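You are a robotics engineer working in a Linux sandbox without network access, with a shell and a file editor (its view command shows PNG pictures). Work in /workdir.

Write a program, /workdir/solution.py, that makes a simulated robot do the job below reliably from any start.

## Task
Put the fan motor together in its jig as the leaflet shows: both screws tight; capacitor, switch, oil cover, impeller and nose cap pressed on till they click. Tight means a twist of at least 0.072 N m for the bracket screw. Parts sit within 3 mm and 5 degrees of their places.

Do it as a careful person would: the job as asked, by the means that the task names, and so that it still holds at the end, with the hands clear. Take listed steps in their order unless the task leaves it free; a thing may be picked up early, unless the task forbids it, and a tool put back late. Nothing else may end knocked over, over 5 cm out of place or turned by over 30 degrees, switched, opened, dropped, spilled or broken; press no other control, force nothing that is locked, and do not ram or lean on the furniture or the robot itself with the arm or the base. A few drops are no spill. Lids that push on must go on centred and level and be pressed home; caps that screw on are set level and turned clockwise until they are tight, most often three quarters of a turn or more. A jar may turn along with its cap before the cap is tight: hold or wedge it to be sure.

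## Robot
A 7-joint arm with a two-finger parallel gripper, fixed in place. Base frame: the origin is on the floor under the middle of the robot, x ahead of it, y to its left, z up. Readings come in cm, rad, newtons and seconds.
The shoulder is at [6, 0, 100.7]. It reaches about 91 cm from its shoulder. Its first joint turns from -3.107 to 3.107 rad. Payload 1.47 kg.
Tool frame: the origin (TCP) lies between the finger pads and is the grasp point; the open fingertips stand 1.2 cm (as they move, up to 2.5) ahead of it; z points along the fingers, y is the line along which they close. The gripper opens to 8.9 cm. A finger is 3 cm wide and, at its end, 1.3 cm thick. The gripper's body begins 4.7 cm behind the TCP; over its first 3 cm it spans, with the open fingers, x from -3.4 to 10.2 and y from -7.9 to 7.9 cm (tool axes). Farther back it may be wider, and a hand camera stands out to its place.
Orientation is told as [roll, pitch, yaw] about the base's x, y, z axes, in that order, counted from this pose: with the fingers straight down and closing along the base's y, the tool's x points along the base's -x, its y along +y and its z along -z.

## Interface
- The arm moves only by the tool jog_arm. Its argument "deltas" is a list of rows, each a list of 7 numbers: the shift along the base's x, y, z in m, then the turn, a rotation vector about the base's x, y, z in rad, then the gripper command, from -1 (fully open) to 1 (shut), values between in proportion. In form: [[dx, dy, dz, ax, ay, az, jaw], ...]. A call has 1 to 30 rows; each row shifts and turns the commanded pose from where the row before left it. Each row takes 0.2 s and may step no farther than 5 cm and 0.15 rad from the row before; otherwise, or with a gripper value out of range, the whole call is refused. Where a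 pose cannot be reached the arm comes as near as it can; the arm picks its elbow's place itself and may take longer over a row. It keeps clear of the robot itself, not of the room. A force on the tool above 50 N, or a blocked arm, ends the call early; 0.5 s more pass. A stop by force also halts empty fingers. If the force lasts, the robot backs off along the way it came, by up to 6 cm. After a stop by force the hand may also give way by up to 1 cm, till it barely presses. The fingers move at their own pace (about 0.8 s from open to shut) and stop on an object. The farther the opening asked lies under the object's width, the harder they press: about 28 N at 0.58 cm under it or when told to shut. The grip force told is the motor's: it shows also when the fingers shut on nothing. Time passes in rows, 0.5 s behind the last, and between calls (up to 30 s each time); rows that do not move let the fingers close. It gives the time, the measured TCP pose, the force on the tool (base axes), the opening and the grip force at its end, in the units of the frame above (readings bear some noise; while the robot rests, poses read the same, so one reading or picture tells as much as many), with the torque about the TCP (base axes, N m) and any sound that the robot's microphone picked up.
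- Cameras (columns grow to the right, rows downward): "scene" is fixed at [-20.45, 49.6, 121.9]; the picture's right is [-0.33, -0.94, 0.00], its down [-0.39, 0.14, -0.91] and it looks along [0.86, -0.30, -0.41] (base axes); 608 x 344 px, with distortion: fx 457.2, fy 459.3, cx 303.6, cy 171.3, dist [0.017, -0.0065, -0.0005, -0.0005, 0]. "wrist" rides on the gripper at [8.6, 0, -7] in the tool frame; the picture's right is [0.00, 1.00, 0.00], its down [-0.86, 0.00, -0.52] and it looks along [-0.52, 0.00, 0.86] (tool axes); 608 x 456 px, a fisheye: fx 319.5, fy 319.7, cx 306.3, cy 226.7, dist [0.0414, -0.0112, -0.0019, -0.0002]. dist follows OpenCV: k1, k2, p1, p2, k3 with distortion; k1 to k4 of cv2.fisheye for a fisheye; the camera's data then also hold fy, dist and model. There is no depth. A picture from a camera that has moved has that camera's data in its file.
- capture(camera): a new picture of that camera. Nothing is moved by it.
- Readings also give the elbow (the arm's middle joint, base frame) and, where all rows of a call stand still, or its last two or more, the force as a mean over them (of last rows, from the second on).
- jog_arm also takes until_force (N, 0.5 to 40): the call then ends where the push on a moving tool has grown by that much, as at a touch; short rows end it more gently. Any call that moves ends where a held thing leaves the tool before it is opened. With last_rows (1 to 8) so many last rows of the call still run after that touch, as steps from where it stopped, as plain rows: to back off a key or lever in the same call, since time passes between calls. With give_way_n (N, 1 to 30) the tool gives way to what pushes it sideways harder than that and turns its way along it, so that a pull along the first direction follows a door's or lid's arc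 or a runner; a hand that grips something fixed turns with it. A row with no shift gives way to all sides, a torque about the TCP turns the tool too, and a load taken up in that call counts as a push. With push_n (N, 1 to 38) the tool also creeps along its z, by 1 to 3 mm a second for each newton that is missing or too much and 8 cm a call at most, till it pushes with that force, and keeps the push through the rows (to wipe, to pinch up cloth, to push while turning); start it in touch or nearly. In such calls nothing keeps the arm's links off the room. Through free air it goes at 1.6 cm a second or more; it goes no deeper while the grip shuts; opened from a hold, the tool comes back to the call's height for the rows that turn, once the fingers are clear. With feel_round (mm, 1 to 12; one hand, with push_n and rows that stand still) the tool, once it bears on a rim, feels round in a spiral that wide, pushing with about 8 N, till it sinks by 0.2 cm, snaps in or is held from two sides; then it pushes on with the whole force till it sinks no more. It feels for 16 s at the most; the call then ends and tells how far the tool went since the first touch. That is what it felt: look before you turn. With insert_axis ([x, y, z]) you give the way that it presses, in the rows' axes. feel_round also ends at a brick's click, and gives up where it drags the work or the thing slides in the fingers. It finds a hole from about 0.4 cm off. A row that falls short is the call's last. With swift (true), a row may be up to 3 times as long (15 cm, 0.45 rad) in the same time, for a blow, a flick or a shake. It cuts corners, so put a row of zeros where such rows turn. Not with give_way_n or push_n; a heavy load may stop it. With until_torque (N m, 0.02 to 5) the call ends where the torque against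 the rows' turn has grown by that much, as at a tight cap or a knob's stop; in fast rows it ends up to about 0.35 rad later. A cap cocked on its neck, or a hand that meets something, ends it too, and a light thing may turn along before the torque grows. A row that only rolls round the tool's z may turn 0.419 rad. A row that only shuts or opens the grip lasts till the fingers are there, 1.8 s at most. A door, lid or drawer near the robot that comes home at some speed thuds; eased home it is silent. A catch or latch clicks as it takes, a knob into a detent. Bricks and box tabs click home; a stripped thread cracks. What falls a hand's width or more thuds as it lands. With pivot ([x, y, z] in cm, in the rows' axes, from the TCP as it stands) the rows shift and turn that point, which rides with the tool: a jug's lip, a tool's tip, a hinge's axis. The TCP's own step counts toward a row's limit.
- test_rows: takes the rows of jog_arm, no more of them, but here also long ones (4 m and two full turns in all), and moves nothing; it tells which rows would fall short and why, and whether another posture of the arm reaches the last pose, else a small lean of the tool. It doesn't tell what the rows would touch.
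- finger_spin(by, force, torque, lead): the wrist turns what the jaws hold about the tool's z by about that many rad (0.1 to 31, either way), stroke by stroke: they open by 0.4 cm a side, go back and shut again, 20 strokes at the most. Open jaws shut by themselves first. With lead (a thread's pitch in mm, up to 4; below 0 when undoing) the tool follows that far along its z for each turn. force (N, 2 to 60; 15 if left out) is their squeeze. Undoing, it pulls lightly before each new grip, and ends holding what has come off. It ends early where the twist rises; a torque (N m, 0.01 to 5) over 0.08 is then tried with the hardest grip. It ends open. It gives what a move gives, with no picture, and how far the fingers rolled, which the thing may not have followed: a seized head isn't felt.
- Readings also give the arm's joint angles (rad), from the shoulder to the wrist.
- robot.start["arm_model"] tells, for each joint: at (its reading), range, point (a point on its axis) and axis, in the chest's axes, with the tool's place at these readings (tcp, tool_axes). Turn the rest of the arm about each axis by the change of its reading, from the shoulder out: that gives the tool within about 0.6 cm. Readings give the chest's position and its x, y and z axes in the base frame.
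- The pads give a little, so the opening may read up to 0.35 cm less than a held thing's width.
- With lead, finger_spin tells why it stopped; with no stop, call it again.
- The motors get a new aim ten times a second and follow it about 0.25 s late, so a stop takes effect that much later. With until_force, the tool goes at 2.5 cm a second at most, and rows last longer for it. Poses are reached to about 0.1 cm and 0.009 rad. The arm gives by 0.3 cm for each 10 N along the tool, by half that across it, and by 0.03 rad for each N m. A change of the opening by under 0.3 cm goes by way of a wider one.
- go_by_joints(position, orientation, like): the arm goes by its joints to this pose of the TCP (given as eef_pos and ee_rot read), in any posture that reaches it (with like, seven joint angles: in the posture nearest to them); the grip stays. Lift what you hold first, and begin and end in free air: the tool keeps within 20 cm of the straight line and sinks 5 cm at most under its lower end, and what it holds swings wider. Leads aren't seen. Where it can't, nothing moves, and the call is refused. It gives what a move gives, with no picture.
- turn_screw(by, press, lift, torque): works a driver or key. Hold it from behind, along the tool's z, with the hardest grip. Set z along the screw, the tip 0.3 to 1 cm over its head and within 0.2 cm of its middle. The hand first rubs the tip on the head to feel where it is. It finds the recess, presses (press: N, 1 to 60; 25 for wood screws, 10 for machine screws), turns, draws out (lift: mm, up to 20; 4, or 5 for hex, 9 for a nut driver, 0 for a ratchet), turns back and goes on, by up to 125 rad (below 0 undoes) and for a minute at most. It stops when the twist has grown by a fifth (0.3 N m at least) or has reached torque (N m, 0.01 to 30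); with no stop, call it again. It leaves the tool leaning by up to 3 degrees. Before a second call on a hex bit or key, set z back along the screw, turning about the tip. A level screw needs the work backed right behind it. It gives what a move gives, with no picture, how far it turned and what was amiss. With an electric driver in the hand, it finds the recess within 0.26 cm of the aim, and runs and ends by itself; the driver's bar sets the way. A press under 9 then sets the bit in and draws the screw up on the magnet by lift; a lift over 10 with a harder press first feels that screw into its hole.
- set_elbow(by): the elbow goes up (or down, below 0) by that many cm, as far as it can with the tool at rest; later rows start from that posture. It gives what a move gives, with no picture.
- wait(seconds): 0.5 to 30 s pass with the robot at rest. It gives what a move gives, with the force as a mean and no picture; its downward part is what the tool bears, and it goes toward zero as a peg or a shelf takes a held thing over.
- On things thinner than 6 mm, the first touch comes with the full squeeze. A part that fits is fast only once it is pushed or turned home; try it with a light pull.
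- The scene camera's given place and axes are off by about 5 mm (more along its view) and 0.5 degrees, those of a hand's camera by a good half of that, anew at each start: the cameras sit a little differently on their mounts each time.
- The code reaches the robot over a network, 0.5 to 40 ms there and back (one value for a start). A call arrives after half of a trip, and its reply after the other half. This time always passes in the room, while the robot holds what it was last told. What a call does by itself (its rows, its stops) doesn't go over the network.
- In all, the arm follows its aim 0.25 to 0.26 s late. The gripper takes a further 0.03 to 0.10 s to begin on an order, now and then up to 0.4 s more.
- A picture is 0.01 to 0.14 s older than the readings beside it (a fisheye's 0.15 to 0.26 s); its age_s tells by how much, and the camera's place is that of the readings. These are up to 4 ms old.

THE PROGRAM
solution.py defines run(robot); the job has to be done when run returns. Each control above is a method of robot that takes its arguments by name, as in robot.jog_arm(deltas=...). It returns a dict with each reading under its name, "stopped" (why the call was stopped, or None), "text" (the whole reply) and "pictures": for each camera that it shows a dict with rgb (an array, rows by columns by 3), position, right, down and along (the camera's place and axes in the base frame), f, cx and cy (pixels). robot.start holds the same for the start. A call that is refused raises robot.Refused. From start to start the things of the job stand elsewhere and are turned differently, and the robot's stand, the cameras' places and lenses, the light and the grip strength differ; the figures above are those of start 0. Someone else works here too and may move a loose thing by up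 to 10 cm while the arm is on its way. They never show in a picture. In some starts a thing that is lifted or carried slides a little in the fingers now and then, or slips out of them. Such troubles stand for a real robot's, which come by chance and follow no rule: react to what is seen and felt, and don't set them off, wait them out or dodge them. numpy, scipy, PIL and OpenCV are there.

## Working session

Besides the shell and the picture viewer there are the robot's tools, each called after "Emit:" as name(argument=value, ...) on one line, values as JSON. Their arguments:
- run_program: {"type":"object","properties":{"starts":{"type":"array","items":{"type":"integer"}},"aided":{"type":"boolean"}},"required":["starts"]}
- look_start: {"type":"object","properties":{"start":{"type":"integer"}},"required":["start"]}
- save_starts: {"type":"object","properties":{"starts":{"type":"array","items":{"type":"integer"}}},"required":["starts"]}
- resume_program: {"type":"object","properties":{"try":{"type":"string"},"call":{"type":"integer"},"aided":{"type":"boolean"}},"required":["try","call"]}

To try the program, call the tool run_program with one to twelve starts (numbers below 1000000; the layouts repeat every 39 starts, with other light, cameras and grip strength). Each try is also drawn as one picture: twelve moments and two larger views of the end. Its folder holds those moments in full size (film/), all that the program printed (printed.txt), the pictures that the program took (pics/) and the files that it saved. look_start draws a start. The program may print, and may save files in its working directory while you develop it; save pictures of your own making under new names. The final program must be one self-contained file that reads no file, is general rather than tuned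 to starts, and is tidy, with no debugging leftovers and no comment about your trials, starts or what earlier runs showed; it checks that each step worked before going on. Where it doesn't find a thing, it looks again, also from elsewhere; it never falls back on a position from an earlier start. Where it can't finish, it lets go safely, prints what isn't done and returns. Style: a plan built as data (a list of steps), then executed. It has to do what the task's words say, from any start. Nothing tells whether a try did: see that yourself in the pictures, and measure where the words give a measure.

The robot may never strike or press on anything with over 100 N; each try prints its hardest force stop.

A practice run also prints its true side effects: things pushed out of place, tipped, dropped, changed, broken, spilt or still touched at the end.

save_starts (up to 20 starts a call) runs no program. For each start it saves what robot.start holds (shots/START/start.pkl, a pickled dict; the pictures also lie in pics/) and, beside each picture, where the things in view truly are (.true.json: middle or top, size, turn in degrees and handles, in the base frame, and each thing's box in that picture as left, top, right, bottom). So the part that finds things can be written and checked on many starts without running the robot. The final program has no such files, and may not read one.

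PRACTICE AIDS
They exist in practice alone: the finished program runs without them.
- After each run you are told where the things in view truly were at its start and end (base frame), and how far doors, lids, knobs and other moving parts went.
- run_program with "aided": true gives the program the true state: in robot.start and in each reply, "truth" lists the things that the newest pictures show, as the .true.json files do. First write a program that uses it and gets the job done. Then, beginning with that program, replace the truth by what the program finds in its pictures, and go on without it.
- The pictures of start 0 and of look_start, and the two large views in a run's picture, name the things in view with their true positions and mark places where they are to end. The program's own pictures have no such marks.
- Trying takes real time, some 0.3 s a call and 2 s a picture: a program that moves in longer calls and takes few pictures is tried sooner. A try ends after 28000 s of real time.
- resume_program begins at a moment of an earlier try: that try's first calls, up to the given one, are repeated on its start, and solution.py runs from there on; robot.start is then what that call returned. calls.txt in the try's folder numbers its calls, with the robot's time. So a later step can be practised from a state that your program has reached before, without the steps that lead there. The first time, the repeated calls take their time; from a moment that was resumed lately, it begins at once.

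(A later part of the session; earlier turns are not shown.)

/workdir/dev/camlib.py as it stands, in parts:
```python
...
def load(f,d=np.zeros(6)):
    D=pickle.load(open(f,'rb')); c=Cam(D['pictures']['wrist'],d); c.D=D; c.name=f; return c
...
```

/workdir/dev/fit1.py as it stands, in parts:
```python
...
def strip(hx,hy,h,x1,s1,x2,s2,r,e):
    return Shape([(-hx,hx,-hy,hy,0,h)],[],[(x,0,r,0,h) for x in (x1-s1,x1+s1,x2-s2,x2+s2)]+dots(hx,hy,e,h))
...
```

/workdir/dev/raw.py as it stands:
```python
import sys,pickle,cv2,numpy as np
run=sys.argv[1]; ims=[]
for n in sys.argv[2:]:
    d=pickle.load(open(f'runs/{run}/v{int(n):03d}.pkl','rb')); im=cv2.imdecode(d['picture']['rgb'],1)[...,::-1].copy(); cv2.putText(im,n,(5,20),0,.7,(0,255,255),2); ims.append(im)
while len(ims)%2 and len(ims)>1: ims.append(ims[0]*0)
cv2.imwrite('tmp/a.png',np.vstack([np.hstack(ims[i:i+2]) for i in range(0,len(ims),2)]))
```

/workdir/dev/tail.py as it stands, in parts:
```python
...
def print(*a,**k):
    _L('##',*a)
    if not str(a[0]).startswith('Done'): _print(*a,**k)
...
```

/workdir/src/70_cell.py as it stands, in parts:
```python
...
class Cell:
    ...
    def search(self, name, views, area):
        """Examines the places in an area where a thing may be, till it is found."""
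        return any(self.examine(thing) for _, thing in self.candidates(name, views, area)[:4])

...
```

View /workdir/tmp/a.png

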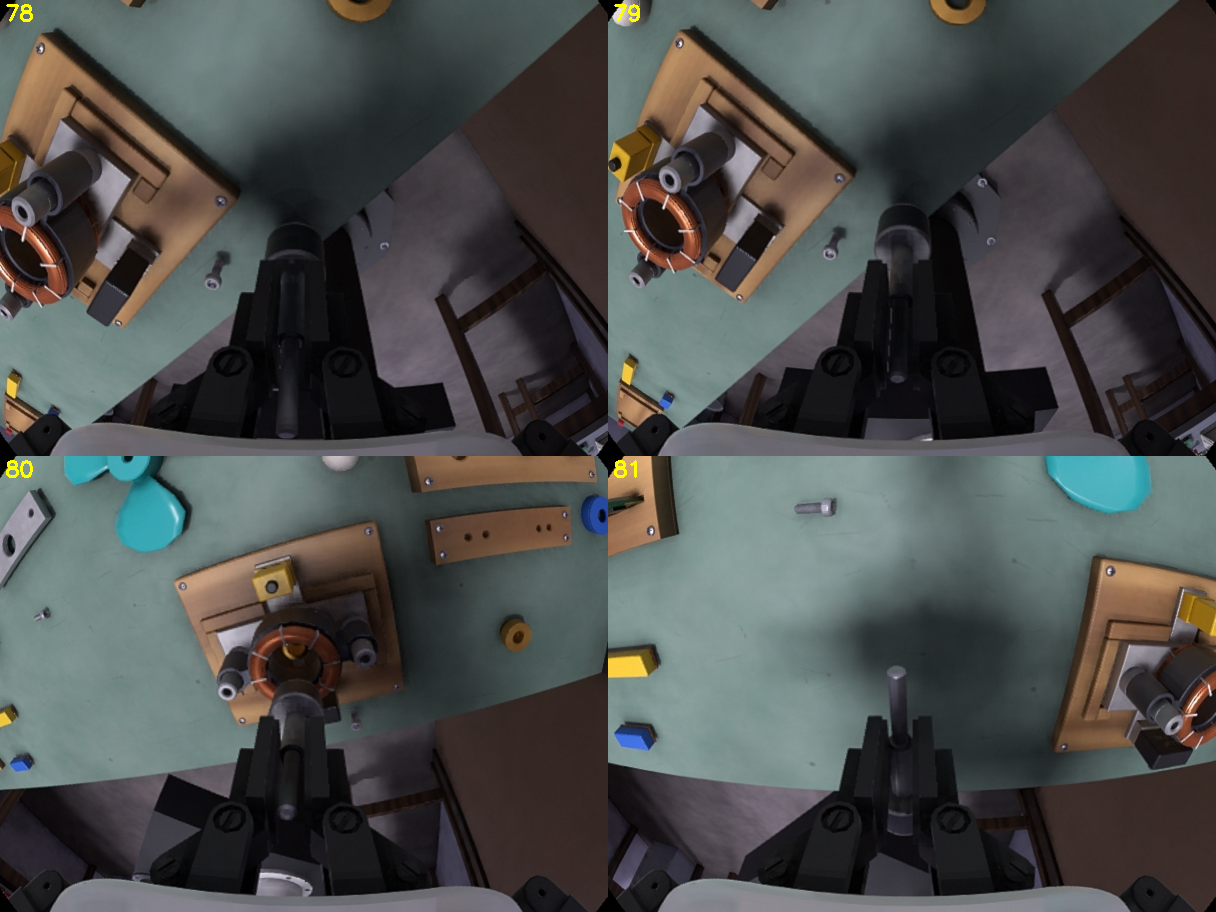

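```bash
cd /workdir && python - <<'E'
import glob,re,numpy as np
n=0
for f in sorted(glob.glob('runs/04[1-9]*/log.txt'))+sorted(glob.glob('runs/039*/log.txt')):
    last=''
    for l in open(f):
        if ' pick ' in l: last=l.split('pick ')[1].split(' cost')[0]
        if 'left the tool' in l: print(f[5:16],last,l.strip()[:100])
        m=re.search(r'hold v(\d+) w (\S+) (\w+) steady (\S+) slid (\S+) swung (\S+) moved \[(.*?)\].*truth-est \[(.*?)\] tilt (\S+)',l)
        if m:
            n+=1
            mv=np.array(m[7].split(),float); te=np.array(m[8].split(),float)
            if (np.abs(mv).max()>.08 or np.abs(te).max()>.3 or m[3]=='False') and not (f[5:16]=='048_start51' and int(m[1])>80): print(f[5:16],last,'v'+m[1],'w',m[2],m[3],m[4],m[5],m[6],'mv',mv,'te',te,m[9])
print(n)
E
sed -n '/^def spare_sites/,/^def [a-z_]*(/p' src/60_grips.py
```

```text
041_start42 first screw [636] STOP jog_arm stopped in row 1: the held thing left the tool; the commanded pose is now the mea
041_start42 first screw [636] ## first screw: stopped in row 1: the held thing left the tool; the commanded pose is now the 
041_start42 first screw v110 w 0.89 True 0.41 0.55 0.54 mv [0.07 0.01 0.16] te [0.01 0.02 0.04] 0
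041_start42 first screw v111 w 0.98 True 0.35 0.28 0.39 mv [ 0.  0. -0.] te [-0.09  0.44  0.49] 33
041_start42 first screw v122 w 0.88 True 0.47 0.51 0.50 mv [ 0. -0.  0.] te [0.17 0.67 0.76] 153
042_start41 capacitor v54 w 3.40 True 0.61 0.77 0.78 mv [-0.27  0.    0.21] te [ 0.03 -0.03  0.26] 0
042_start41 first screw [630] STOP jog_arm stopped in row 1: the held thing left the tool; the commanded pose is now the mea
042_start41 first screw [630] X EXP stopped in row 1: the held thing left the tool; the commanded pose is now the measured o
042_start41 second screw v113 w 0.90 True 0.52 0.73 0.78 mv [-0.62  0.01  0.35] te [-0.14 -0.06  0.69] 81
042_start41 second screw v114 w 0.90 True 0.74 0.71 0.74 mv [ 0.    0.01 -0.  ] te [ 0.51 -0.49  0.25] 2
042_start41 second screw v115 w 0.90 True 0.74 0.70 0.64 mv [-0.   -0.01 -0.  ] te [-0.1  -0.1   0.73] 81
042_start41 second screw v116 w 0.90 True 0.73 0.69 0.64 mv [-0. -0. -0.] te [-0.15 -0.11  0.71] 81
042_start41 second screw v117 w 0.90 True 0.74 0.69 0.64 mv [ 0. -0.  0.] te [-0.08 -0.12  0.69] 81
042_start41 second screw v118 w 0.90 True 0.74 0.71 0.64 mv [-0. -0. -0.] te [-0.06 -0.1   0.69] 81
042_start41 second screw v119 w 0.90 True 0.75 0.72 0.66 mv [-0.  0. -0.] te [-0.05 -0.11  0.71] 81
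042_start41 second screw v120 w 0.90 True 0.75 0.72 0.65 mv [ 0. -0.  0.] te [-0.13 -0.02  0.71] 81
042_start41 second screw v121 w 0.90 True 0.75 0.70 0.65 mv [ 0. -0.  0.] te [-0.06 -0.08  0.69] 81
042_start45 first screw [616] STOP jog_arm stopped in row 10: the held thing left the tool; the commanded pose is now the me
042_start45 first screw [619] X top 36 0.55 stopped in row 10: the held thing left the tool; t37(z0.33>0.35 F36 w0.61) [68]
042_start45 first screw [632] STOP jog_arm stopped in row 6: the held thing left the tool; the commanded pose is now the mea
042_start45 first screw [635] X top 36 0.55 stopped in row 6: the held thing left the tool; th19(z0.34>0.34 F36 w0.58) [68]
042_start45 second screw [854] STOP jog_arm stopped in row 4: the held thing left the tool; the commanded pose is now the mea
042_start45 second screw [857] X top 36 0.55 stopped in row 4: the held thing left the tool; th12(z0.36>0.36 F37 w0.55) [54]
042_start45 second screw [868] STOP jog_arm stopped in row 7: the held thing left the tool; the commanded pose is now the mea
042_start45 second screw [871] X top 36 0.55 stopped in row 7: the held thing left the tool; th22(z0.36>0.37 F35 w0.61) [54]
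042_start79 first screw [653] STOP jog_arm stopped in row 6: the held thing left the tool; the commanded pose is now the mea
042_start79 first screw [656] X top 36 0.55 stopped in row 6: the held thing left the tool; th17(z0.37>0.35 F35 w0.60) [-91]
042_start79 first screw [665] STOP jog_arm stopped in row 7: the held thing left the tool; the commanded pose is now the mea
042_start79 first screw [668] X top 36 0.55 stopped in row 7: the held thing left the tool; th22(z0.36>0.36 F35 w0.59) [-90]
043_start41 switch v39 w 2.68 True 0.81 0.81 0.81 mv [0. 0. 0.] te [0.34 0.14 0.07] 90
043_start41 switch v40 w 2.68 True 0.70 0.71 0.67 mv [0. 0. 0.] te [-0.08 -0.03 -0.35] 98
043_start55 rotor v81 w 0.99 True 0.54 0.51 0.51 mv [0. 0. 0.] te [-0.38 -0.08 -0.75] 67
043_start55 top bracket v103 w 2.99 True 0.29 0.69 0.39 mv [-0.   -0.    0.27] te [ 0.03  0.06 -0.06] 0
043_start7/ stator [280] STOP go_by_joints the held thing left the tool; the commanded pose is now the measured one
043_start7/ stator [280] ## stator: the held thing left the tool; the commanded pose is now the measured one
043_start7/ impeller [1804] STOP go_by_joints the held thing left the tool; the commanded pose is now the measured one
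043_start7/ impeller [1804] ## impeller: the held thing left the tool; the commanded pose is now the measured one
045_start42 screwdriver v7 w 3.36 True 0.70 0.70 0.57 mv [0. 0. 0.] te [ 0.16 -0.1   0.31] 1
045_start42 screwdriver [1583] STOP jog_arm stopped in row 15: the held thing left the tool; the commanded pose is now the m
046_start41 switch v5 w 2.07 True 0.81 0.81 0.74 mv [0. 0. 0.] te [ 0.44  0.13 -0.  ] 89
046_start41 switch v6 w 2.07 True 0.68 0.71 0.66 mv [0. 0. 0.] te [-0.02 -0.09 -0.36] 78
047_start42 switch v39 w 2.01 True 0.45 0.55 0.49 mv [-0.12 -0.    0.08] te [ 0.1   0.08 -0.06] 0
047_start42 capacitor v53 w 3.40 True 0.47 0.61 0.64 mv [-0.1  -0.    0.04] te [ 0.1   0.08 -0.08] 0
047_start42 second screw [1127] STOP jog_arm stopped in row 4: the held thing left the tool; the commanded pose is now the me
047_start42 second screw [1261] STOP jog_arm stopped in row 5: the held thing left the tool; the commanded pose is now the me
047_start42 second screw [1602] STOP jog_arm stopped in row 4: the held thing left the tool; the commanded pose is now the me
047_start43 second screw [823] STOP jog_arm stopped in row 25: the held thing left the tool; the commanded pose is now the me
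047_start49 rotor v66 w 0.60 True 0.33 0.39 0.38 mv [0. 0. 0.] te [-0.03 -0.12 -2.45] 0
047_start49 rotor v67 w 0.60 True 0.21 0.29 0.35 mv [-0.26  0.01  0.99] te [ 0.26  0.79 -1.3 ] 18
047_start49 rotor [358] STOP go_by_joints the held thing left the tool; the commanded pose is now the measured one
047_start49 rotor [358] ## Trouble in fitting the rotor: the held thing left the tool; the commanded pose is now the m
047_start49 first screw [651] STOP jog_arm stopped in row 14: the held thing left the tool; the commanded pose is now the me
047_start59 plain bush [259] STOP jog_arm stopped in row 2: the held thing left the tool; the commanded pose is now the mea
047_start59 plain bush [259] ## Trouble in fitting the plain bush: stopped in row 2: the held thing left the tool; the comm
047_start59 plain bush [319] STOP go_by_joints the held thing left the tool; the commanded pose is now the measured one
047_start59 plain bush [319] ## Trouble in fitting the plain bush: the held thing left the tool; the commanded pose is now 
047_start59 top bracket v114 w 2.99 True 0.21 0.80 0.36 mv [-0.    0.    0.84] te [-0.01  0.01 -0.02] 0
048_start42 switch v37 w 2.01 True 0.56 0.68 0.57 mv [-0.17 -0.    0.12] te [ 0.17  0.17 -0.04] 0
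048_start48 second screw [984] STOP jog_arm stopped in row 14: the held thing left the tool; the commanded pose is now the me
048_start50 first screw [691] STOP jog_arm stopped in row 25: the held thing left the tool; the commanded pose is now the me
048_start51 capacitor v50 w 3.39 True 0.22 0.63 0.63 mv [0.04 0.   0.27] te [ 0.02 -0.04 -0.05] 90
048_start51 rotor v79 w 1.00 True 0.38 0.44 0.47 mv [0. 0. 0.] te [ 0.01  0.05 -1.95] 0
048_start51 rotor v80 w 0.91 True 0.30 0.31 0.45 mv [0. 0. 0.] te [-0.33 -0.18 -1.86] 14
048_start52 switch v30 w 2.00 True 0.36 0.71 0.69 mv [-0.   -0.    0.15] te [-0.04  0.01 -0.14] 90
048_start52 capacitor v44 w 3.40 True 0.20 0.55 0.64 mv [-0.08  0.    0.32] te [-0.04  0.02 -0.07] 93
048_start52 plain bush v58 w 1.72 True 0.44 0.73 0.72 mv [ 0.   -0.    0.25] te [ 0.04 -0.04 -0.05] 0
048_start53 second screw [887] STOP jog_arm stopped in row 4: the held thing left the tool; the commanded pose is now the mea
048_start78 second screw [835] STOP jog_arm stopped in row 4: the held thing left the tool; the commanded pose is now the mea
039_start42 capacitor v49 w 3.42 False 0.35 0.28 0.68 mv [0. 0. 0.] te [-0.02 -0.01  0.07] 90
039_start42 capacitor v50 w 3.42 False 0.35 0.29 0.68 mv [0. 0. 0.] te [-0.05  0.05  0.13] 87
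039_start42 first screw [530] STOP jog_arm stopped in row 7: the held thing left the tool; the commanded pose is now the mea
039_start42 first screw [530] ## first screw: stopped in row 7: the held thing left the tool; the commanded pose is now the 
039_start42 second screw [876] STOP jog_arm stopped in row 9: the held thing left the tool; the commanded pose is now the mea
039_start42 second screw [876] ## second screw: stopped in row 9: the held thing left the tool; the commanded pose is now the
039_start42 second screw [1032] STOP jog_arm stopped in row 5: the held thing left the tool; the commanded pose is now the me
039_start42 second screw [1032] ## second screw: stopped in row 5: the held thing left the tool; the commanded pose is now th
039_start42 second screw [1475] STOP jog_arm stopped in row 24: the held thing left the tool; the commanded pose is now the m
039_start42 second screw [1475] ## second screw: stopped in row 24: the held thing left the tool; the commanded pose is now t
039_start42 second screw [1537] STOP jog_arm stopped in row 14: the held thing left the tool; the commanded pose is now the m
039_start42 second screw [1537] ## second screw: stopped in row 14: the held thing left the tool; the commanded pose is now t
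039_start42 second screw [1592] STOP jog_arm stopped in row 24: the held thing left the tool; the commanded pose is now the m
039_start42 second screw [1592] ## second screw: stopped in row 24: the held thing left the tool; the commanded pose is now t
039_start42 second screw [2208] STOP jog_arm stopped in row 4: the held thing left the tool; the commanded pose is now the me
039_start42 second screw [2208] ## second screw: stopped in row 4: the held thing left the tool; the commanded pose is now th
039_start42 nose cap v168 w 2.14 True 0.43 0.58 0.57 mv [-0.01  0.01 -0.11] te [ 0.    0.04 -0.13] 0
039_start47 first screw v101 w 0.92 True 0.46 0.58 0.60 mv [-0.02  0.01 -0.  ] te [ 0.46 -0.26  0.02] 3
039_start47 first screw v102 w 0.92 True 0.54 0.57 0.66 mv [-0.02  0.   -0.01] te [ 0.43 -0.17  0.27] 37
760
def spare_sites(kind, relief, chain, avoided=(), rests=None):
    """Lists of sites, each on a free stretch of the bench near the jig, for the ways in which a part can lie."""
    if rests is None:
        rests = [shortest_turn(down, -EZ) for down in kind.downs[:3 if kind is CAPACITOR else 2]]
        rests = [shortest_turn(kind.downs[2], -EZ)] if kind is SCREW else rests
    spots = apply(relief.bench, lattice(np.arange(-24, 25), np.arange(BENCH_FRONT + 4, 18), [0]))
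    room = cv2.distanceTransform((relief.heights < 0.1).astype(np.uint8), cv2.DIST_L2, 3) * relief.CELL
    room = room[relief.cells(apply(relief.back, spots))] - 0.7 * kind.size
    merit = room.clip(None, 4) - 0.04 * norm(spots - relief.bench[:3, 3]) - 0.3 * (norm((spots - chain.shoulder)[:, :2]) - 58).clip(0)
    merit -= sum(0.5 * (14 - norm((spots - point)[:, :2])).clip(0) for point in avoided)
    for _ in range(3):
        spot, sites = spots[merit.argmax()], []
        for rest in rests:
            around = 1 if abs(rest[2, 2]) > 0.99 and not kind.folds else 12
            for place in pose(axes=rest, yaw=np.arange(around) * 30 * DEG + heading(relief.bench)):
                place = shifted(place, spot - place[:3, :3] @ kind.middle)
                place = shifted(place, EZ * (TABLE - apply(place, kind.shape.skin(0.1))[:, 2].min()))
                if relief.headroom(place, kind.shape.skin(0.3), 0.6) > -0.1:
                    sites.append(Site(kind, place, relief, chain))
        merit[norm(spots - spot) < 6] = -99
        yield sites


def plan_transfer(kind, start, seat, shunned=()):
```

```bash
cd /workdir && grep -n "top bracket" runs/048_start52/log.txt | cut -c1-200; grep -n "GONE\|Trouble\|STOP" runs/048_start52/log.txt | cut -c1-200; cat dev/lib.py | head -60; cat dev/redet.py
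```

```text
89:  [409] examine top bracket v87 False 0.14 [-26.49  22.37   0.82] tilt 0.0
90:  [436] examine top bracket v94 True 0.25 [-24.33  29.03   0.82] tilt 0.0
91:  [436] ## Trouble in fitting the top bracket: there is no way to take the top bracket.
92:  [455] examine top bracket v98 True 0.27 [-24.33  29.03   0.82] tilt 0.0
93:  [455] ## Trouble in fitting the top bracket: there is no way to take the top bracket.
94:  [474] examine top bracket v102 True 0.28 [-24.32  29.03   0.82] tilt 0.0
95:  [474] ## Trouble in fitting the top bracket: there is no way to take the top bracket.
96:  [493] examine top bracket v106 True 0.27 [-24.32  29.02   0.82] tilt 0.0
97:  [493] ## Trouble in fitting the top bracket: there is no way to take the top bracket.
98:  [512] examine top bracket v110 True 0.26 [-24.33  29.03   0.82] tilt 0.0
99:  [512] ## Trouble in fitting the top bracket: there is no way to take the top bracket.
100:  [530] examine top bracket v114 True 0.27 [-24.31  29.02   0.82] tilt 0.0
101:  [530] ## Trouble in fitting the top bracket: there is no way to take the top bracket.
102:  [550] examine top bracket v118 True 0.29 [-24.32  29.02   0.82] tilt 0.0 truth-est [-0.02  0.05 -0.07] tilt 0
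103:  [550] ## Trouble in fitting the top bracket: there is no way to take the top bracket.
104:  [569] examine top bracket v122 True 0.27 [-24.34  29.01   0.82] tilt 0.0
105:  [569] ## Trouble in fitting the top bracket: there is no way to take the top bracket.
106:  [569] ## Stopped: there is no way to take the top bracket. Not done: fitting the top bracket, fitting the first screw, fitting the second screw, fitting the flanged bush, fitting the oil cover, 
91:  [436] ## Trouble in fitting the top bracket: there is no way to take the top bracket.
93:  [455] ## Trouble in fitting the top bracket: there is no way to take the top bracket.
95:  [474] ## Trouble in fitting the top bracket: there is no way to take the top bracket.
97:  [493] ## Trouble in fitting the top bracket: there is no way to take the top bracket.
99:  [512] ## Trouble in fitting the top bracket: there is no way to take the top bracket.
101:  [530] ## Trouble in fitting the top bracket: there is no way to take the top bracket.
103:  [550] ## Trouble in fitting the top bracket: there is no way to take the top bracket.
105:  [569] ## Trouble in fitting the top bracket: there is no way to take the top bracket.
import glob,pickle,sys,time,os,json
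for _f in sorted(glob.glob('/workdir/src/*.py')): exec(compile(open(_f).read(),_f,'exec'))
np.set_printoptions(suppress=True,precision=3,linewidth=200)
def grid(ims,cols,out='/workdir/tmp/a.png',scale=1):
    if scale!=1: ims=[cv2.resize(i,None,fx=scale,fy=scale,interpolation=cv2.INTER_AREA if scale<1 else cv2.INTER_CUBIC) for i in ims]
    h=max(i.shape[0] for i in ims); w=max(i.shape[1] for i in ims)
    S=np.zeros(((len(ims)+cols-1)//cols*h,cols*w,3),np.uint8)
    for k,i in enumerate(ims): S[k//cols*h:k//cols*h+i.shape[0],k%cols*w:k%cols*w+i.shape[1]]=i
    cv2.imwrite(out,S[:,:,::-1])
def toolof(D): return pose(D['eef_pos'],Rotation.from_euler('xyz',D['ee_rot']).as_matrix()@Arm.READINGS)
def viewof(D,mount=np.eye(4)): return View(D['pictures']['wrist'],toolof(D),D['gripper_width'],mount)
def survey(s): return pickle.load(open(sorted(glob.glob(f'/workdir/runs/*_start{s}/survey.pkl'))[-1],'rb'))
S15=[0,1,2,3,4,6,10,13,16,18,20,22,29,33,37]
def loaded(s):
    B,st,out=survey(s); m,fp=pickle.load(open(f'/workdir/tmp/cal{s}.pkl','rb'))
    return [viewof(D,m) for D in out],fp,out
def mosaic(views,J,z=0,box=(-42,38,-16,28),ppc=8):
    us=np.arange(box[0],box[1],1/ppc); vs=np.arange(box[3],box[2],-1/ppc); P=apply(J,lattice(vs,us,[z])[:,[1,0,2]]).reshape(len(vs),len(us),3)
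    tot=0;cnt=1e-30
    for v in views:
        im,seen=v.flatten(v.rgb.astype(np.float32),P); w=(seen>.99)*np.exp(-norm((P-v.eye)[...,:2])**2/20.,dtype=np.float64)+(seen>.99)*1e-25; tot=tot+im*w[...,None]; cnt=cnt+w
    return np.ascontiguousarray((tot/cnt[...,None]).astype(np.uint8))
def use(n): exec(open(f'/workdir/dev/{n}.py').read().rsplit("\nif __name__",1)[0].replace("exec(open('/workdir/dev/lib.py').read())",""),globals())
# redet.py run:name:v1,v2[:radius]  -> re-run the close look on saved views
exec(open('/workdir/dev/lib.py').read())
use('vv'); use('fake')
TN={'foot bracket':'motor foot bracket','stator':'wound stator','spacer':'shaft spacer','top bracket':'motor top bracket','first screw':'bracket screw','second screw':'bracket screw','impeller':'fan impeller','capacitor':'run capacitor','switch':'speed switch','screwdriver':'green cross screwdriver'}
def err(th,truth):
    sk=th.kind.shape.skin(.1); c=apply(th.pose,(sk.min(0)+sk.max(0))/2); T=[t for t in truth if t['name']==TN.get(th.name,th.name)]
    own='tilt %.1f'%(np.arccos(th.pose[2,2].clip(-1,1))/DEG)
    if not T: return own
    t=min(T,key=lambda t:norm(t['centre']-c)); return own+' te %s tilt %s'%((np.array(t['centre'])-c).round(2),t['tilt'])
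def redet(run,name,ns,top=3,stock=False):
    A,c,r,S=cellat(run,ns[-1]); c.green=S['green']; VD=[vload(run,n,S) for n in ns]; views=[v for v,_ in VD]; truth=[t for _,D in VD for t in D['truth']]
    T=[t for t in truth if t['name']==TN.get(name,name)]; old=c.things.get(name)
    spot=min(T,key=lambda t:norm(views[-1].project(np.array(t['centre']))-(304,170)))['centre']
    F=find(name,LOOSE[name],views,c.others(old),c.ground(old),WHOLE_BENCH if stock else c.area_round(np.array(spot),LOOSE[name].size+2.5),c.chance)
    print(run,name,ns,' | '.join('%.2f %s'%(s,err(t,truth)) for s,t in F[:top])); return F,views,c
if __name__=='__main__':
    a=sys.argv[1].split(':'); ns=[int(x) for x in a[2].split(',')] if '-' not in a[2] else list(range(int(a[2].split('-')[0]),int(a[2].split('-')[1])+1)); redet(a[0],a[1].replace('_',' '),ns,stock=len(ns)>6)
```

```bash
cd /workdir && python - <<'E'
import pickle,glob
last=None
for f in sorted(glob.glob('runs/048_start52/v*.pkl')):
    d=pickle.load(open(f,'rb'))
    for t in d['truth']:
        if t['name']=='motor top bracket':
            k=(t['centre'],t['yaw'])
            if k!=last: print(f[-8:],d['calls'],k); last=k
E
python dev/raw.py 048_start52 86 87 93 94; cat src/60_grips.py
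```

```text
v001.pkl 2 ([38.8, 76.3, 74.6], -124.0)
v089.pkl 417 ([45.0, 79.5, 74.6], -127.0)


# ---------------------------------------------------------------- choosing grips

@dataclass(eq=False)
class Faces:
    """Two opposite faces by which a part can be held. They lie along the y of a frame, a width apart,
    and reach so far along its x and its z."""
    frame: np.ndarray
    width: float
    reach: tuple
    cost: float = 0.0
    rough: bool = False         # good for moving the part, not for fitting it


def sides(width, low, high, half=0.0, yaw=0, x=0.0, cost=0.0):
    return Faces(pose((x, 0, (low + high) / 2), yaw=yaw * DEG), width, (half, (high - low) / 2), cost)


def ends(height, reach, cost=1.0):
    return [Faces(pose(EZ * height / 2, turn(way * DEG * EX)), height, reach, cost) for way in (90, -90)]


FACES = {
    FOOT: [sides(1.18, 2.3, 5.5, 0, yaw, x, 0.6 * abs(np.cos(yaw * DEG))) for x in (-4, 4) for yaw in range(0, 360, 30)],
    CAPACITOR: [sides(3.36, 0.8, 3.05, 0.6, 90), sides(1.42, 0.8, 3.05, 1.55), *ends(3.17, (0.7, 0), 2.0)],
    SWITCH: [sides(2.0, 0.8, 2.55, 0.65, 90), sides(1.5, 0.8, 2.55, 0.9), *ends(3.17, (0.5, 0), 2.0)],
    PLAIN_BUSH: [sides(1.74, 0.05, 1.55), *ends(1.6, (0.6, 0.6))],
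    STATOR: [sides(5.58, 0.55, 3.0, 0, yaw, cost=abs(yaw) / 150) for yaw in range(-45, 46, 15)],
    ROTOR: [sides(0.98, 4.0, 7.25), sides(0.58, 7.5, 10.5, cost=0.5), sides(2.7, 1.7, 3.75)],
    SPACER: [sides(1.6, 0.05, 0.97), *ends(1.02, (0.55, 0.55))],
    TOP_BRACKET: [sides(3.0, 0.6, 1.28, 4.8)] + [Faces(pose(0.97 * EZ, turn(roll * DEG * EX)), 3.08, (4.8, 0.1), 1.0, True)
                                                 for roll in (-14, -11, 11, 14)],
    SCREW: [sides(0.88, 1.65, 1.97), *ends(1.99, (0.15, 0.15))],
    FLANGED_BUSH: [sides(2.5, 0.95, 1.66), *ends(1.71, (0.6, 0.6))],
    OIL_COVER: [sides(3.2, 0.05, 1.17), *ends(1.22, (1.1, 1.1))],
    IMPELLER: [sides(3.2, 1.2, 2.13, 0, yaw) for yaw in range(0, 120, 15)],
    NOSE_CAP: [sides(2.22, 0.05, 1.15)],
}


class Grips:
    """The tool poses, in a part's axes, that hold it by two faces. Each comes from one of a ring of ways."""

    def __init__(self, kind, faces):
        self.width, tip, frame, (half, rise) = faces.width, fingertip(faces.width), faces.frame, faces.reach
        self.endwise, self.rough = abs(frame[2, 1]) > 0.5, faces.rough
        count = 1 if self.endwise and not kind.folds else 48
        self.ways = frame @ pose(axes=aimed(0.0, np.arange(count) * 7.5 * DEG)) @ pose(-tip * EZ)
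        patch = apply(frame, lattice(*[span(-r, r, np.clip(r / 4, 0.04, 0.15)) for r in (half, 0, rise)]))
        aside = np.array([0, 0.4, 0.8, 1.05, 1.28, *np.arange(1.7, max(half, rise) + 1.2, 0.6)])
        shifts = lattice(np.unique(np.r_[aside, -aside]), [0], 0.15 * np.arange(-10, 12))
        costs = np.array([self.judge(shifts, *(apply(back, p) for p in (patch, kind.shape.skin(0.2), kind.middle)))
                          for back in inverse(self.ways)])
        self.way, shift = np.nonzero(np.isfinite(costs))
        self.poses, self.cost = self.ways[self.way] @ pose(shifts[shift]), costs[self.way, shift] + faces.cost

    def judge(self, shifts, patch, skin, weight_at):
        """How poorly the pads hold the part's faces at some shifts of the tool; without end where they cannot."""
        tip, (aside, column) = fingertip(self.width), np.unique(shifts[:, 0], return_inverse=True)
        across = np.abs(skin[:, 0] - aside[:, None])
        wider = (across < 1.65) & (np.abs(np.abs(skin[:, 1]) - self.width / 2 - 2.5) < 2.46)
        deepest = np.minimum(np.where(wider, skin[:, 2], 99).min(1) - tip - 0.08, np.where(across < 4, skin[:, 2], 99).min(1) + 4)
        x, behind = patch[:, 0] - shifts[:, :1], tip + shifts[:, 2:] - patch[:, 2]
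        within = np.minimum(1.5 - np.abs(x), np.minimum(behind, 3.2 - behind))
        covered, secure = (within > 0.02) / ((within > 0.02).sum(1, keepdims=True) + 1e-9), within.max(1)
        middle = [(covered * c).sum(1) for c in (x, behind)]
        length = np.sqrt(12 * sum((covered * (c - m[:, None]) ** 2).sum(1) for c, m in zip((x, behind), middle)))
        lever = np.hypot(weight_at[0] - shifts[:, 0] - middle[0], tip - weight_at[2] + shifts[:, 2] - middle[1])
        cost = 0.2 / secure.clip(0.1, 0.7) + 0.35 / length.clip(0.1) + 0.12 * lever + 0.1 * np.abs(shifts[:, 0])
        return np.where((secure > 0.14) & (length > 0.2) & (behind.min(1) < 0.5) & (shifts[:, 2] < deepest[column]), cost, np.inf)


@cache
def grips_of(kind):
    return [Grips(kind, faces) for faces in FACES[kind]]


@dataclass(frozen=True)
class Fit:
    """How the open hand fits round a part: each finger's gap, the margin kept, and how far the hand
    stands off the part's middle, so that one finger draws the part in."""
    gap: float
    margin: float
    cost: float
    aside: float = 0.0

    def opening(self, width):
        return round(min(WIDE_OPEN, width + 2 * (self.gap + abs(self.aside))), 2)

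    @cache
    def swept(self, width):
        """Points that the hand passes as it comes along the tool's z and closes: tips, palm and fingers."""
        apart = fingers(self.opening(width)).skin(0.5)
        points = np.r_[apart, fingers(width).skin(0.5), apart[::2] - 2.5 * EZ]
        if self.aside:
            points = np.r_[points, fingers(round(width + self.gap + abs(self.aside), 2)).skin(0.5)]
        tips = points[points[:, 2] > fingertip(self.opening(width)) - 0.2]
        return [p + self.aside * EY for p in (tips, PALM.skin(1.3), points)]


FITS = [Fit(0.2, 0.1, 1.0), Fit(0.35, 0.2, 0.4), Fit(0.6, 0.4, 0.0)]
DRAWING_FITS = [Fit(0.3, 0.1, 3.0 + 0.4 * abs(aside), aside) for aside in (-0.8, 0.8, -1.5, 1.5)]


class Site:
    """A pose of a part among its neighbours, where it is to be taken or let go."""

    def __init__(self, kind, place, relief, chain, fits=FITS):
        if not kind.folds:
            level = cross(EZ, place[:3, 2])
            side = unit(level if norm(level) > 0.1 else cross(place[:3, 2], relief.bench[:3, 0]))
            place = pose(place[:3, 3], np.c_[cross(side, place[:3, 2]), side, place[:3, 2]])
        self.poses = place @ pose(yaw=np.arange(0, 360, 360 / (kind.folds or 24)) * DEG)
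        self.kind, self.relief, self.chain, self.fits, self.reach, self.tried = kind, relief, chain, fits, {}, {}

    def reach_costs(self, grips):
        """For each way and each of the part's like poses: how awkward it is for the arm."""
        if grips not in self.reach:
            tools = self.poses @ grips.ways[:, None]
            lean = np.arccos((-tools[..., 2, 2]).clip(-1, 1))
            steepest = 98 if self.poses[0, 2, 3] > TABLE + 5 else 68
            fair = (lean < steepest * DEG) & (np.abs(tools[..., 2, 1]) < 0.75) & (tools[..., 2, 0] > -0.8)
            costs = np.full(lean.shape, np.inf)
            if fair.any():
                outward = unit((self.poses[0, :3, 3] - self.chain.shoulder) * (1, 1, 0))
                backed = np.outer(4 * (-tools[fair][:, :3, 2] @ outward).clip(0), outward)
                joints, strain = self.chain.strains(tools[fair])
                strain = np.maximum(strain, self.chain.strains(shifted(tools[fair], 3 * EZ + backed), joints)[1])
                free = self.relief.headroom(np.eye(4), self.chain.link_points(joints), 0.8) > 0.5
                costs[fair] = np.where(free, 0.7 * lean[fair] ** 2 + 0.6 * tools[fair][:, 2, 1] ** 2 + strain, np.inf)
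            self.reach[grips] = costs
        return self.reach[grips]

    def best(self, grips, index):
        """For some of the grips: the least cost here, with the like pose and the fit that give it."""
        known = self.tried.setdefault(grips, np.full((len(grips.cost), 3), np.nan))
        new = index[np.isnan(known[index, 0])]
        reach = self.reach_costs(grips)[grips.way[new]]
        costs, fits = np.full(reach.shape, np.inf), np.zeros(reach.shape)
        for number, fit in enumerate(self.fits):
            roomier = 0 < number < len(FITS)
            rows, columns = np.nonzero(np.isfinite(costs) if roomier else np.isfinite(reach) & np.isinf(costs))
            tools = self.poses[columns] @ grips.poses[new[rows]]
            tips, palm, swept = fit.swept(grips.width)
            for points, margin, above in ((tips, fit.margin, 0.1), (palm, 2 * fit.margin, 0.3), (swept, fit.margin, 0.1)):
                free = self.relief.headroom(tools, points, margin) > above
                rows, columns, tools = rows[free], columns[free], tools[free]
            if fit.aside:
                drawn = shifted(self.poses[columns], fit.aside * tools[:, :3, 1])
                free = (self.relief.headroom(drawn, self.kind.shape.skin(0.5)) > -0.1) & (np.abs(tools[:, 2, 1]) < 0.05)
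                rows, columns = rows[free], columns[free]
            costs[rows, columns], fits[rows, columns] = reach[rows, columns] + fit.cost, number
        which = costs.argmin(1)
        known[new] = np.c_[costs.min(1), which, fits[np.arange(len(new)), which]]
        return known[index].T


@dataclass
class Transfer:
    """A grip that serves at two sites, with the part's poses and the hand's fits there."""
    cost: float = np.inf
    grips: Grips = None
    index: int = 0
    poses: tuple = ()
    fits: tuple = ()

    @property
    def grip(self):
        return self.grips.poses[self.index]

    def opening(self, end):
        return self.fits[end].opening(self.grips.width)


def best_transfer(kind, start, end, bound=np.inf, shunned=(), exact=False):
    """The cheapest grip that takes a part from one site to another. Grips like the shunned ones cost more."""
    found = Transfer(bound)
    for grips in grips_of(kind):
        if grips.cost.min() > found.cost or (exact and grips.rough):
            continue
        extra = grips.cost + sum(0.6 * (norm(turn_between(grips.poses, old)) < 0.1) for old in shunned)
        least = extra + sum(site.reach_costs(grips).min(1)[grips.way] for site in (start, end))
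        order, batch = np.argsort(least), 600 // len(start.poses)
        for row in range(0, len(order), batch):
            index = order[row:row + batch]
            index = index[least[index] < found.cost]
            if not len(index):
                break
            index = index[np.isfinite(start.best(grips, index)[0])]
            both = [site.best(grips, index) for site in (start, end)]
            total = extra[index] + both[0][0] + both[1][0]
            if len(index) and total.min() < found.cost:
                i = total.argmin()
                found = Transfer(total[i], grips, index[i], [s.poses[int(e[1, i])] for s, e in zip((start, end), both)],
                                 [s.fits[int(e[2, i])] for s, e in zip((start, end), both)])
    return found if found.grips else Transfer()


def spare_sites(kind, relief, chain, avoided=(), rests=None):
    """Lists of sites, each on a free stretch of the bench near the jig, for the ways in which a part can lie."""
    if rests is None:
        rests = [shortest_turn(down, -EZ) for down in kind.downs[:3 if kind is CAPACITOR else 2]]
        rests = [shortest_turn(kind.downs[2], -EZ)] if kind is SCREW else rests
    spots = apply(relief.bench, lattice(np.arange(-24, 25), np.arange(BENCH_FRONT + 4, 18), [0]))
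    room = cv2.distanceTransform((relief.heights < 0.1).astype(np.uint8), cv2.DIST_L2, 3) * relief.CELL
    room = room[relief.cells(apply(relief.back, spots))] - 0.7 * kind.size
    merit = room.clip(None, 4) - 0.04 * norm(spots - relief.bench[:3, 3]) - 0.3 * (norm((spots - chain.shoulder)[:, :2]) - 58).clip(0)
    merit -= sum(0.5 * (14 - norm((spots - point)[:, :2])).clip(0) for point in avoided)
    for _ in range(3):
        spot, sites = spots[merit.argmax()], []
        for rest in rests:
            around = 1 if abs(rest[2, 2]) > 0.99 and not kind.folds else 12
            for place in pose(axes=rest, yaw=np.arange(around) * 30 * DEG + heading(relief.bench)):
                place = shifted(place, spot - place[:3, :3] @ kind.middle)
                place = shifted(place, EZ * (TABLE - apply(place, kind.shape.skin(0.1))[:, 2].min()))
                if relief.headroom(place, kind.shape.skin(0.3), 0.6) > -0.1:
                    sites.append(Site(kind, place, relief, chain))
        merit[norm(spots - spot) < 6] = -99
        yield sites


def plan_transfer(kind, start, seat, shunned=()):
    """The next transfer that brings a part nearer to its seat, and whether it ends there."""
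    detour = 1.0
    best, direct = best_transfer(kind, start, seat, shunned=shunned, exact=True), True
    total = best.cost
    for sites in spare_sites(kind, start.relief, start.chain):
        if total < 3.5 + 2 * min(grips.cost.min() for grips in grips_of(kind)):
            break
        for site in sites:
            there = best_transfer(kind, start, site, total - detour - 1, shunned)
            onward = best_transfer(kind, site, seat, total - detour - there.cost, exact=True) if there.grips else there
            if onward.grips:
                best, direct, total = there, False, there.cost + onward.cost + detour
        if best.grips:
            break
    return best, direct
```

View /workdir/tmp/a.png

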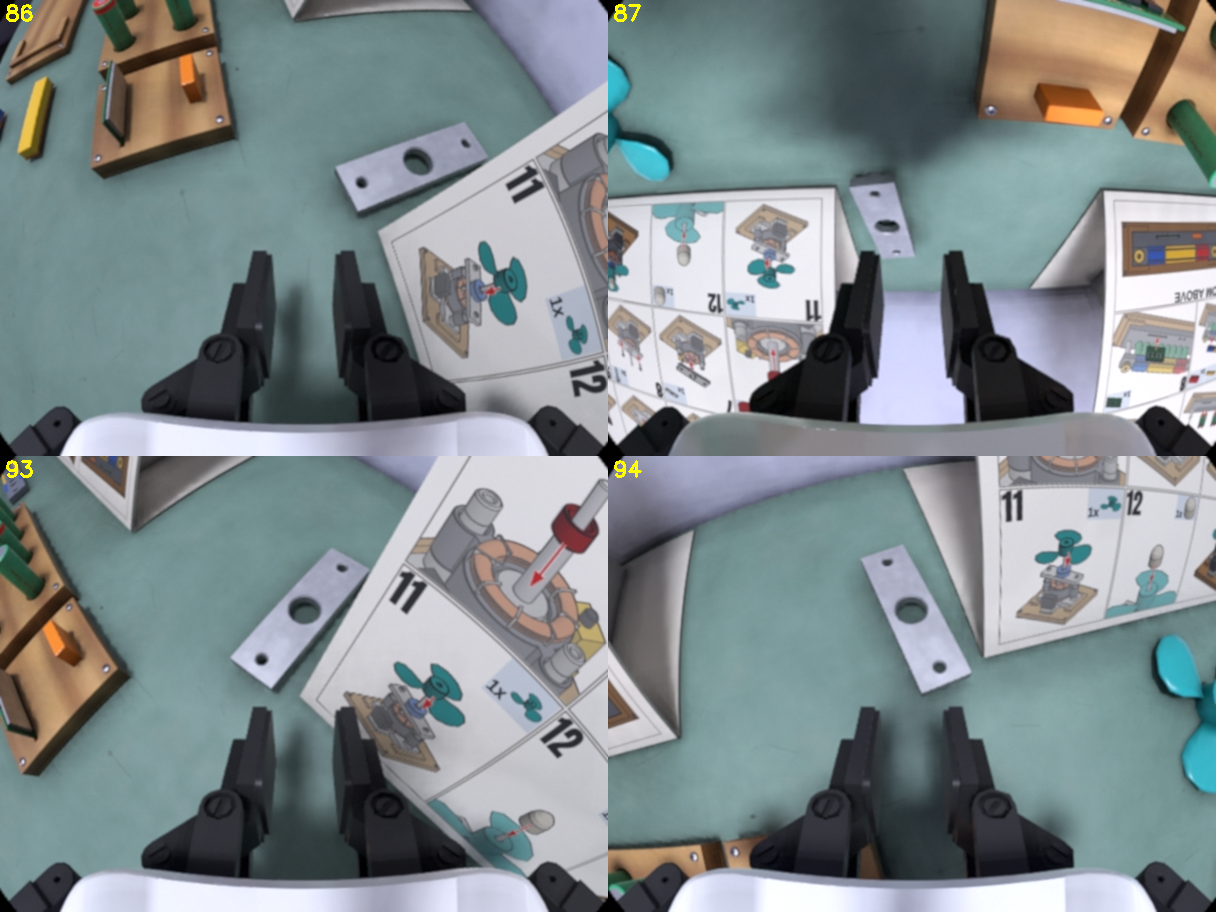

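```bash
cd /workdir && cat src/35_relief.py; cat dev/fake.py | head -50; grep stock runs/048_start52/log.txt
```

```text
# ---------------------------------------------------------------- free space

class Relief:
    """A map of heights over and around the bench, in the jig's axes."""

    CELL, CORNER, CELLS = 0.1, np.array([-62.0, -70.0]), (1020, 1200)

    def __init__(self, bench, leaflet, heights=None):
        self.bench, self.back, self.leaflet, self.widened = bench, inverse(bench).astype(np.float32), leaflet, {}
        self.heights = np.zeros(self.CELLS, np.float32) if heights is None else heights

    @classmethod
    def of_room(cls, bench, shoulder, leaflet, doubt=0.0):
        """The wall, the door, the leaflet, the neighbouring kit and the robot's own stand."""
        u, v = np.indices(cls.CELLS) * cls.CELL + cls.CORNER[:, None, None]
        base = apply(inverse(bench), shoulder)
        from_base = np.hypot(u - base[0], v - base[1])

        def block(height, u0, u1, v0, v1):
            return height * ((u > u0 - doubt) & (u < u1 + doubt) & (v > v0 - doubt) & (v < v1 + doubt))

        foot, slope, middle = leaflet
        heights = np.max([
            block(200, 34.5, 99, -99, 99), block(200, 30.35, 99, -99, -4.9),
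            ((v - foot - slope * u + 0.1 + doubt) * 1.45).clip(0, 27) * block(1, middle - 21.5, middle + 21.5, 0, 99),
            ((v - 23.5 + doubt) * 1.45).clip(0, 27) * block(1, -99, -35, 0, 99),
            block(1.4, -99, -29.7, 7.8, 18.7), block(4.5, -99, -30.6, 10.4, 17.2), block(8, -99, -38, 7.8, 18.7),
            block(2.2, -99, -34.1, -9, 2.2), 3 * (from_base < 20), 35 * (from_base < 8)], 0)
        return cls(bench, leaflet, heights.astype(np.float32))

    def cells(self, local):
        index = ((local[..., :2] - self.CORNER.astype(np.float32)) / self.CELL + 0.5).astype(np.int32)
        return index[..., 0].clip(0, self.CELLS[0] - 1), index[..., 1].clip(0, self.CELLS[1] - 1)

    def adding(self, things):
        heights = self.heights.copy()
        for thing in things:
            local = apply(self.back @ thing.pose, thing.kind.shape.skin(0.1))
            np.maximum.at(heights, self.cells(local), local[:, 2].astype(np.float32))
        return Relief(self.bench, self.leaflet, heights)

    def before_leaflet(self, points):
        u, v, z = apply(self.back, points).T
        return (v < self.leaflet[0] + self.leaflet[1] * u + 0.5 * z - 0.35) | (np.abs(u - self.leaflet[2]) > 22)

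    def height_at(self, point):
        u, v = self.cells(apply(self.back, point))
        return self.heights[max(u - 1, 0):u + 2, max(v - 1, 0):v + 2].max()

    def headroom(self, poses, points, margin=0.0):
        """For each pose, how far its points keep above all that stands within a margin of them."""
        if margin not in self.widened:
            width = 2 * round(margin / self.CELL) + 1
            self.widened[margin] = cv2.dilate(self.heights, cv2.getStructuringElement(cv2.MORPH_ELLIPSE, (width, width)))
        local = apply((self.back @ poses).astype(np.float32), points.astype(np.float32))
        return (local[..., 2] - self.widened[margin][self.cells(local)]).min(-1)
# kinematic dry run of the whole plan from a saved stock: fake.py run|layout
exec(open('/workdir/dev/lib.py').read())
use('vv')
def stock(a):
    if '_' in a: return state(a)
    s=int(a); B,st,out=survey(s); T=dict(pickle.load(open(f'/workdir/tmp/det{s}.pkl','rb')))
    return dict(start=st,bench=T['jig'],leaflet=pickle.load(open(f'/workdir/tmp/leaf{s}.pkl','rb'))[0],things=T)
LINE=[]
class Rb:
    class Refused(Exception): pass
    def __init__(s,st):
        s.start=dict(st); s.ch=Chain(st); s.q=np.array(st['joint angles']); s.T=toolof(st); s.w=8.85; s.n=0
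    def rep(s,stop=None):
        s.n+=1
        return {'eef_pos':s.T[:3,3],'ee_rot':Rotation.from_matrix(s.T[:3,:3]@Arm.READINGS).as_euler('xyz'),'joint angles':s.q,'gripper_width':s.w,'text':'','stopped':stop}
    def wait(s,**k): return s.rep()
    def go_by_joints(s,position,orientation,like):
        s.T=pose(position,Rotation.from_euler('xyz',orientation).as_matrix()@Arm.READINGS); s.q=np.array(like); return s.rep()
    def jog_arm(s,deltas,**k):
        for i,d in enumerate(deltas):
            s.T=pose(s.T[:3,3]+np.array(d[:3])*100,turn(d[3:6])@s.T[:3,:3])
            if i%5==4: s.q=s.ch.solve(s.T[None],s.q)[0][0]
        (q,),(ok,)=s.ch.solve(s.T[None],s.q)
        if not ok: LINE.append('jog!%s %s from %s'%(q.round(2),[f.name for f in __import__('traceback').extract_stack()[-7:-2]],s.q.round(2)))
        s.q=q; s.w=max(4.45*(1-d[6])-.05,s.obj if d[6]==1 else 0); return s.rep('asked' if 'until_torque' in k else None)
def dry(a):
    S=stock(a); r=Rb(S['start']); A=Assembly(r); c=A.cell; h=A.hands; t0=time.time()
    c.room=Relief.of_room(S['bench'],c.arm.chain.shoulder,S['leaflet']); c.things={n:Thing(n,KINDS[n],p) for n,p in S['things'].items()}
    class V:
        def __init__(s): s.eye=(c.arm.tool@LENS)[:3,3]
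    c.view=V; h.push=lambda *a:0; c.gone=lambda *a:False; h.check_hold=lambda *a:True; globals()['fit']=lambda *a,**k:1; globals()['traced']=lambda *a:None
    c.examine=lambda t:bool(c.look_round(t.middle,17+.6*t.kind.size,without=[t]))
    pk=h.pick
    def pick(t,tr):
        r.obj=tr.grips.width; tl=[np.copysign(np.arccos(-(p@tr.grip)[2,2].clip(-1,1)),(p@tr.grip)[2,0])/DEG for p in tr.poses]
        far=norm((tr.poses[1]-c.bench)[:2,3])>7
        if far or tr.cost>2.5: LINE.append('%s%s c%.1f t%.0f/%.0f g%.2f/%.2f'%(t.name[:4],'>spare'*int(far),tr.cost,*tl,tr.fits[0].gap+10*tr.fits[0].aside+100*tr.grips.endwise,tr.fits[1].gap))
        pk(t,tr)
    h.pick=pick
    def sd(place,opening): c.travel(shifted(place,2*EZ)@inverse(c.hold)); c.arm.jog(place@inverse(c.hold)); h.let_go(opening)
    h.set_down=sd
    h.lower=lambda path,step:[c.arm.jog(p@inverse(c.hold)) for p in path]
    def finish(step):
        t=c.things[step.part]; t.pose=shifted(t.pose,-EZ*step.drop); c.look_round(t.middle,19,without=[t,*c.fitted]); c.fitted.append(t)
        if step.finish=='click': h.press(t,step,A.seat(step),-1)
        return True
    A.finish=finish
    nl=c.next_leg
    def next_leg(g):
        x=nl(g)
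  [49] stock [] [25.5  0.   0. ] 178s
```

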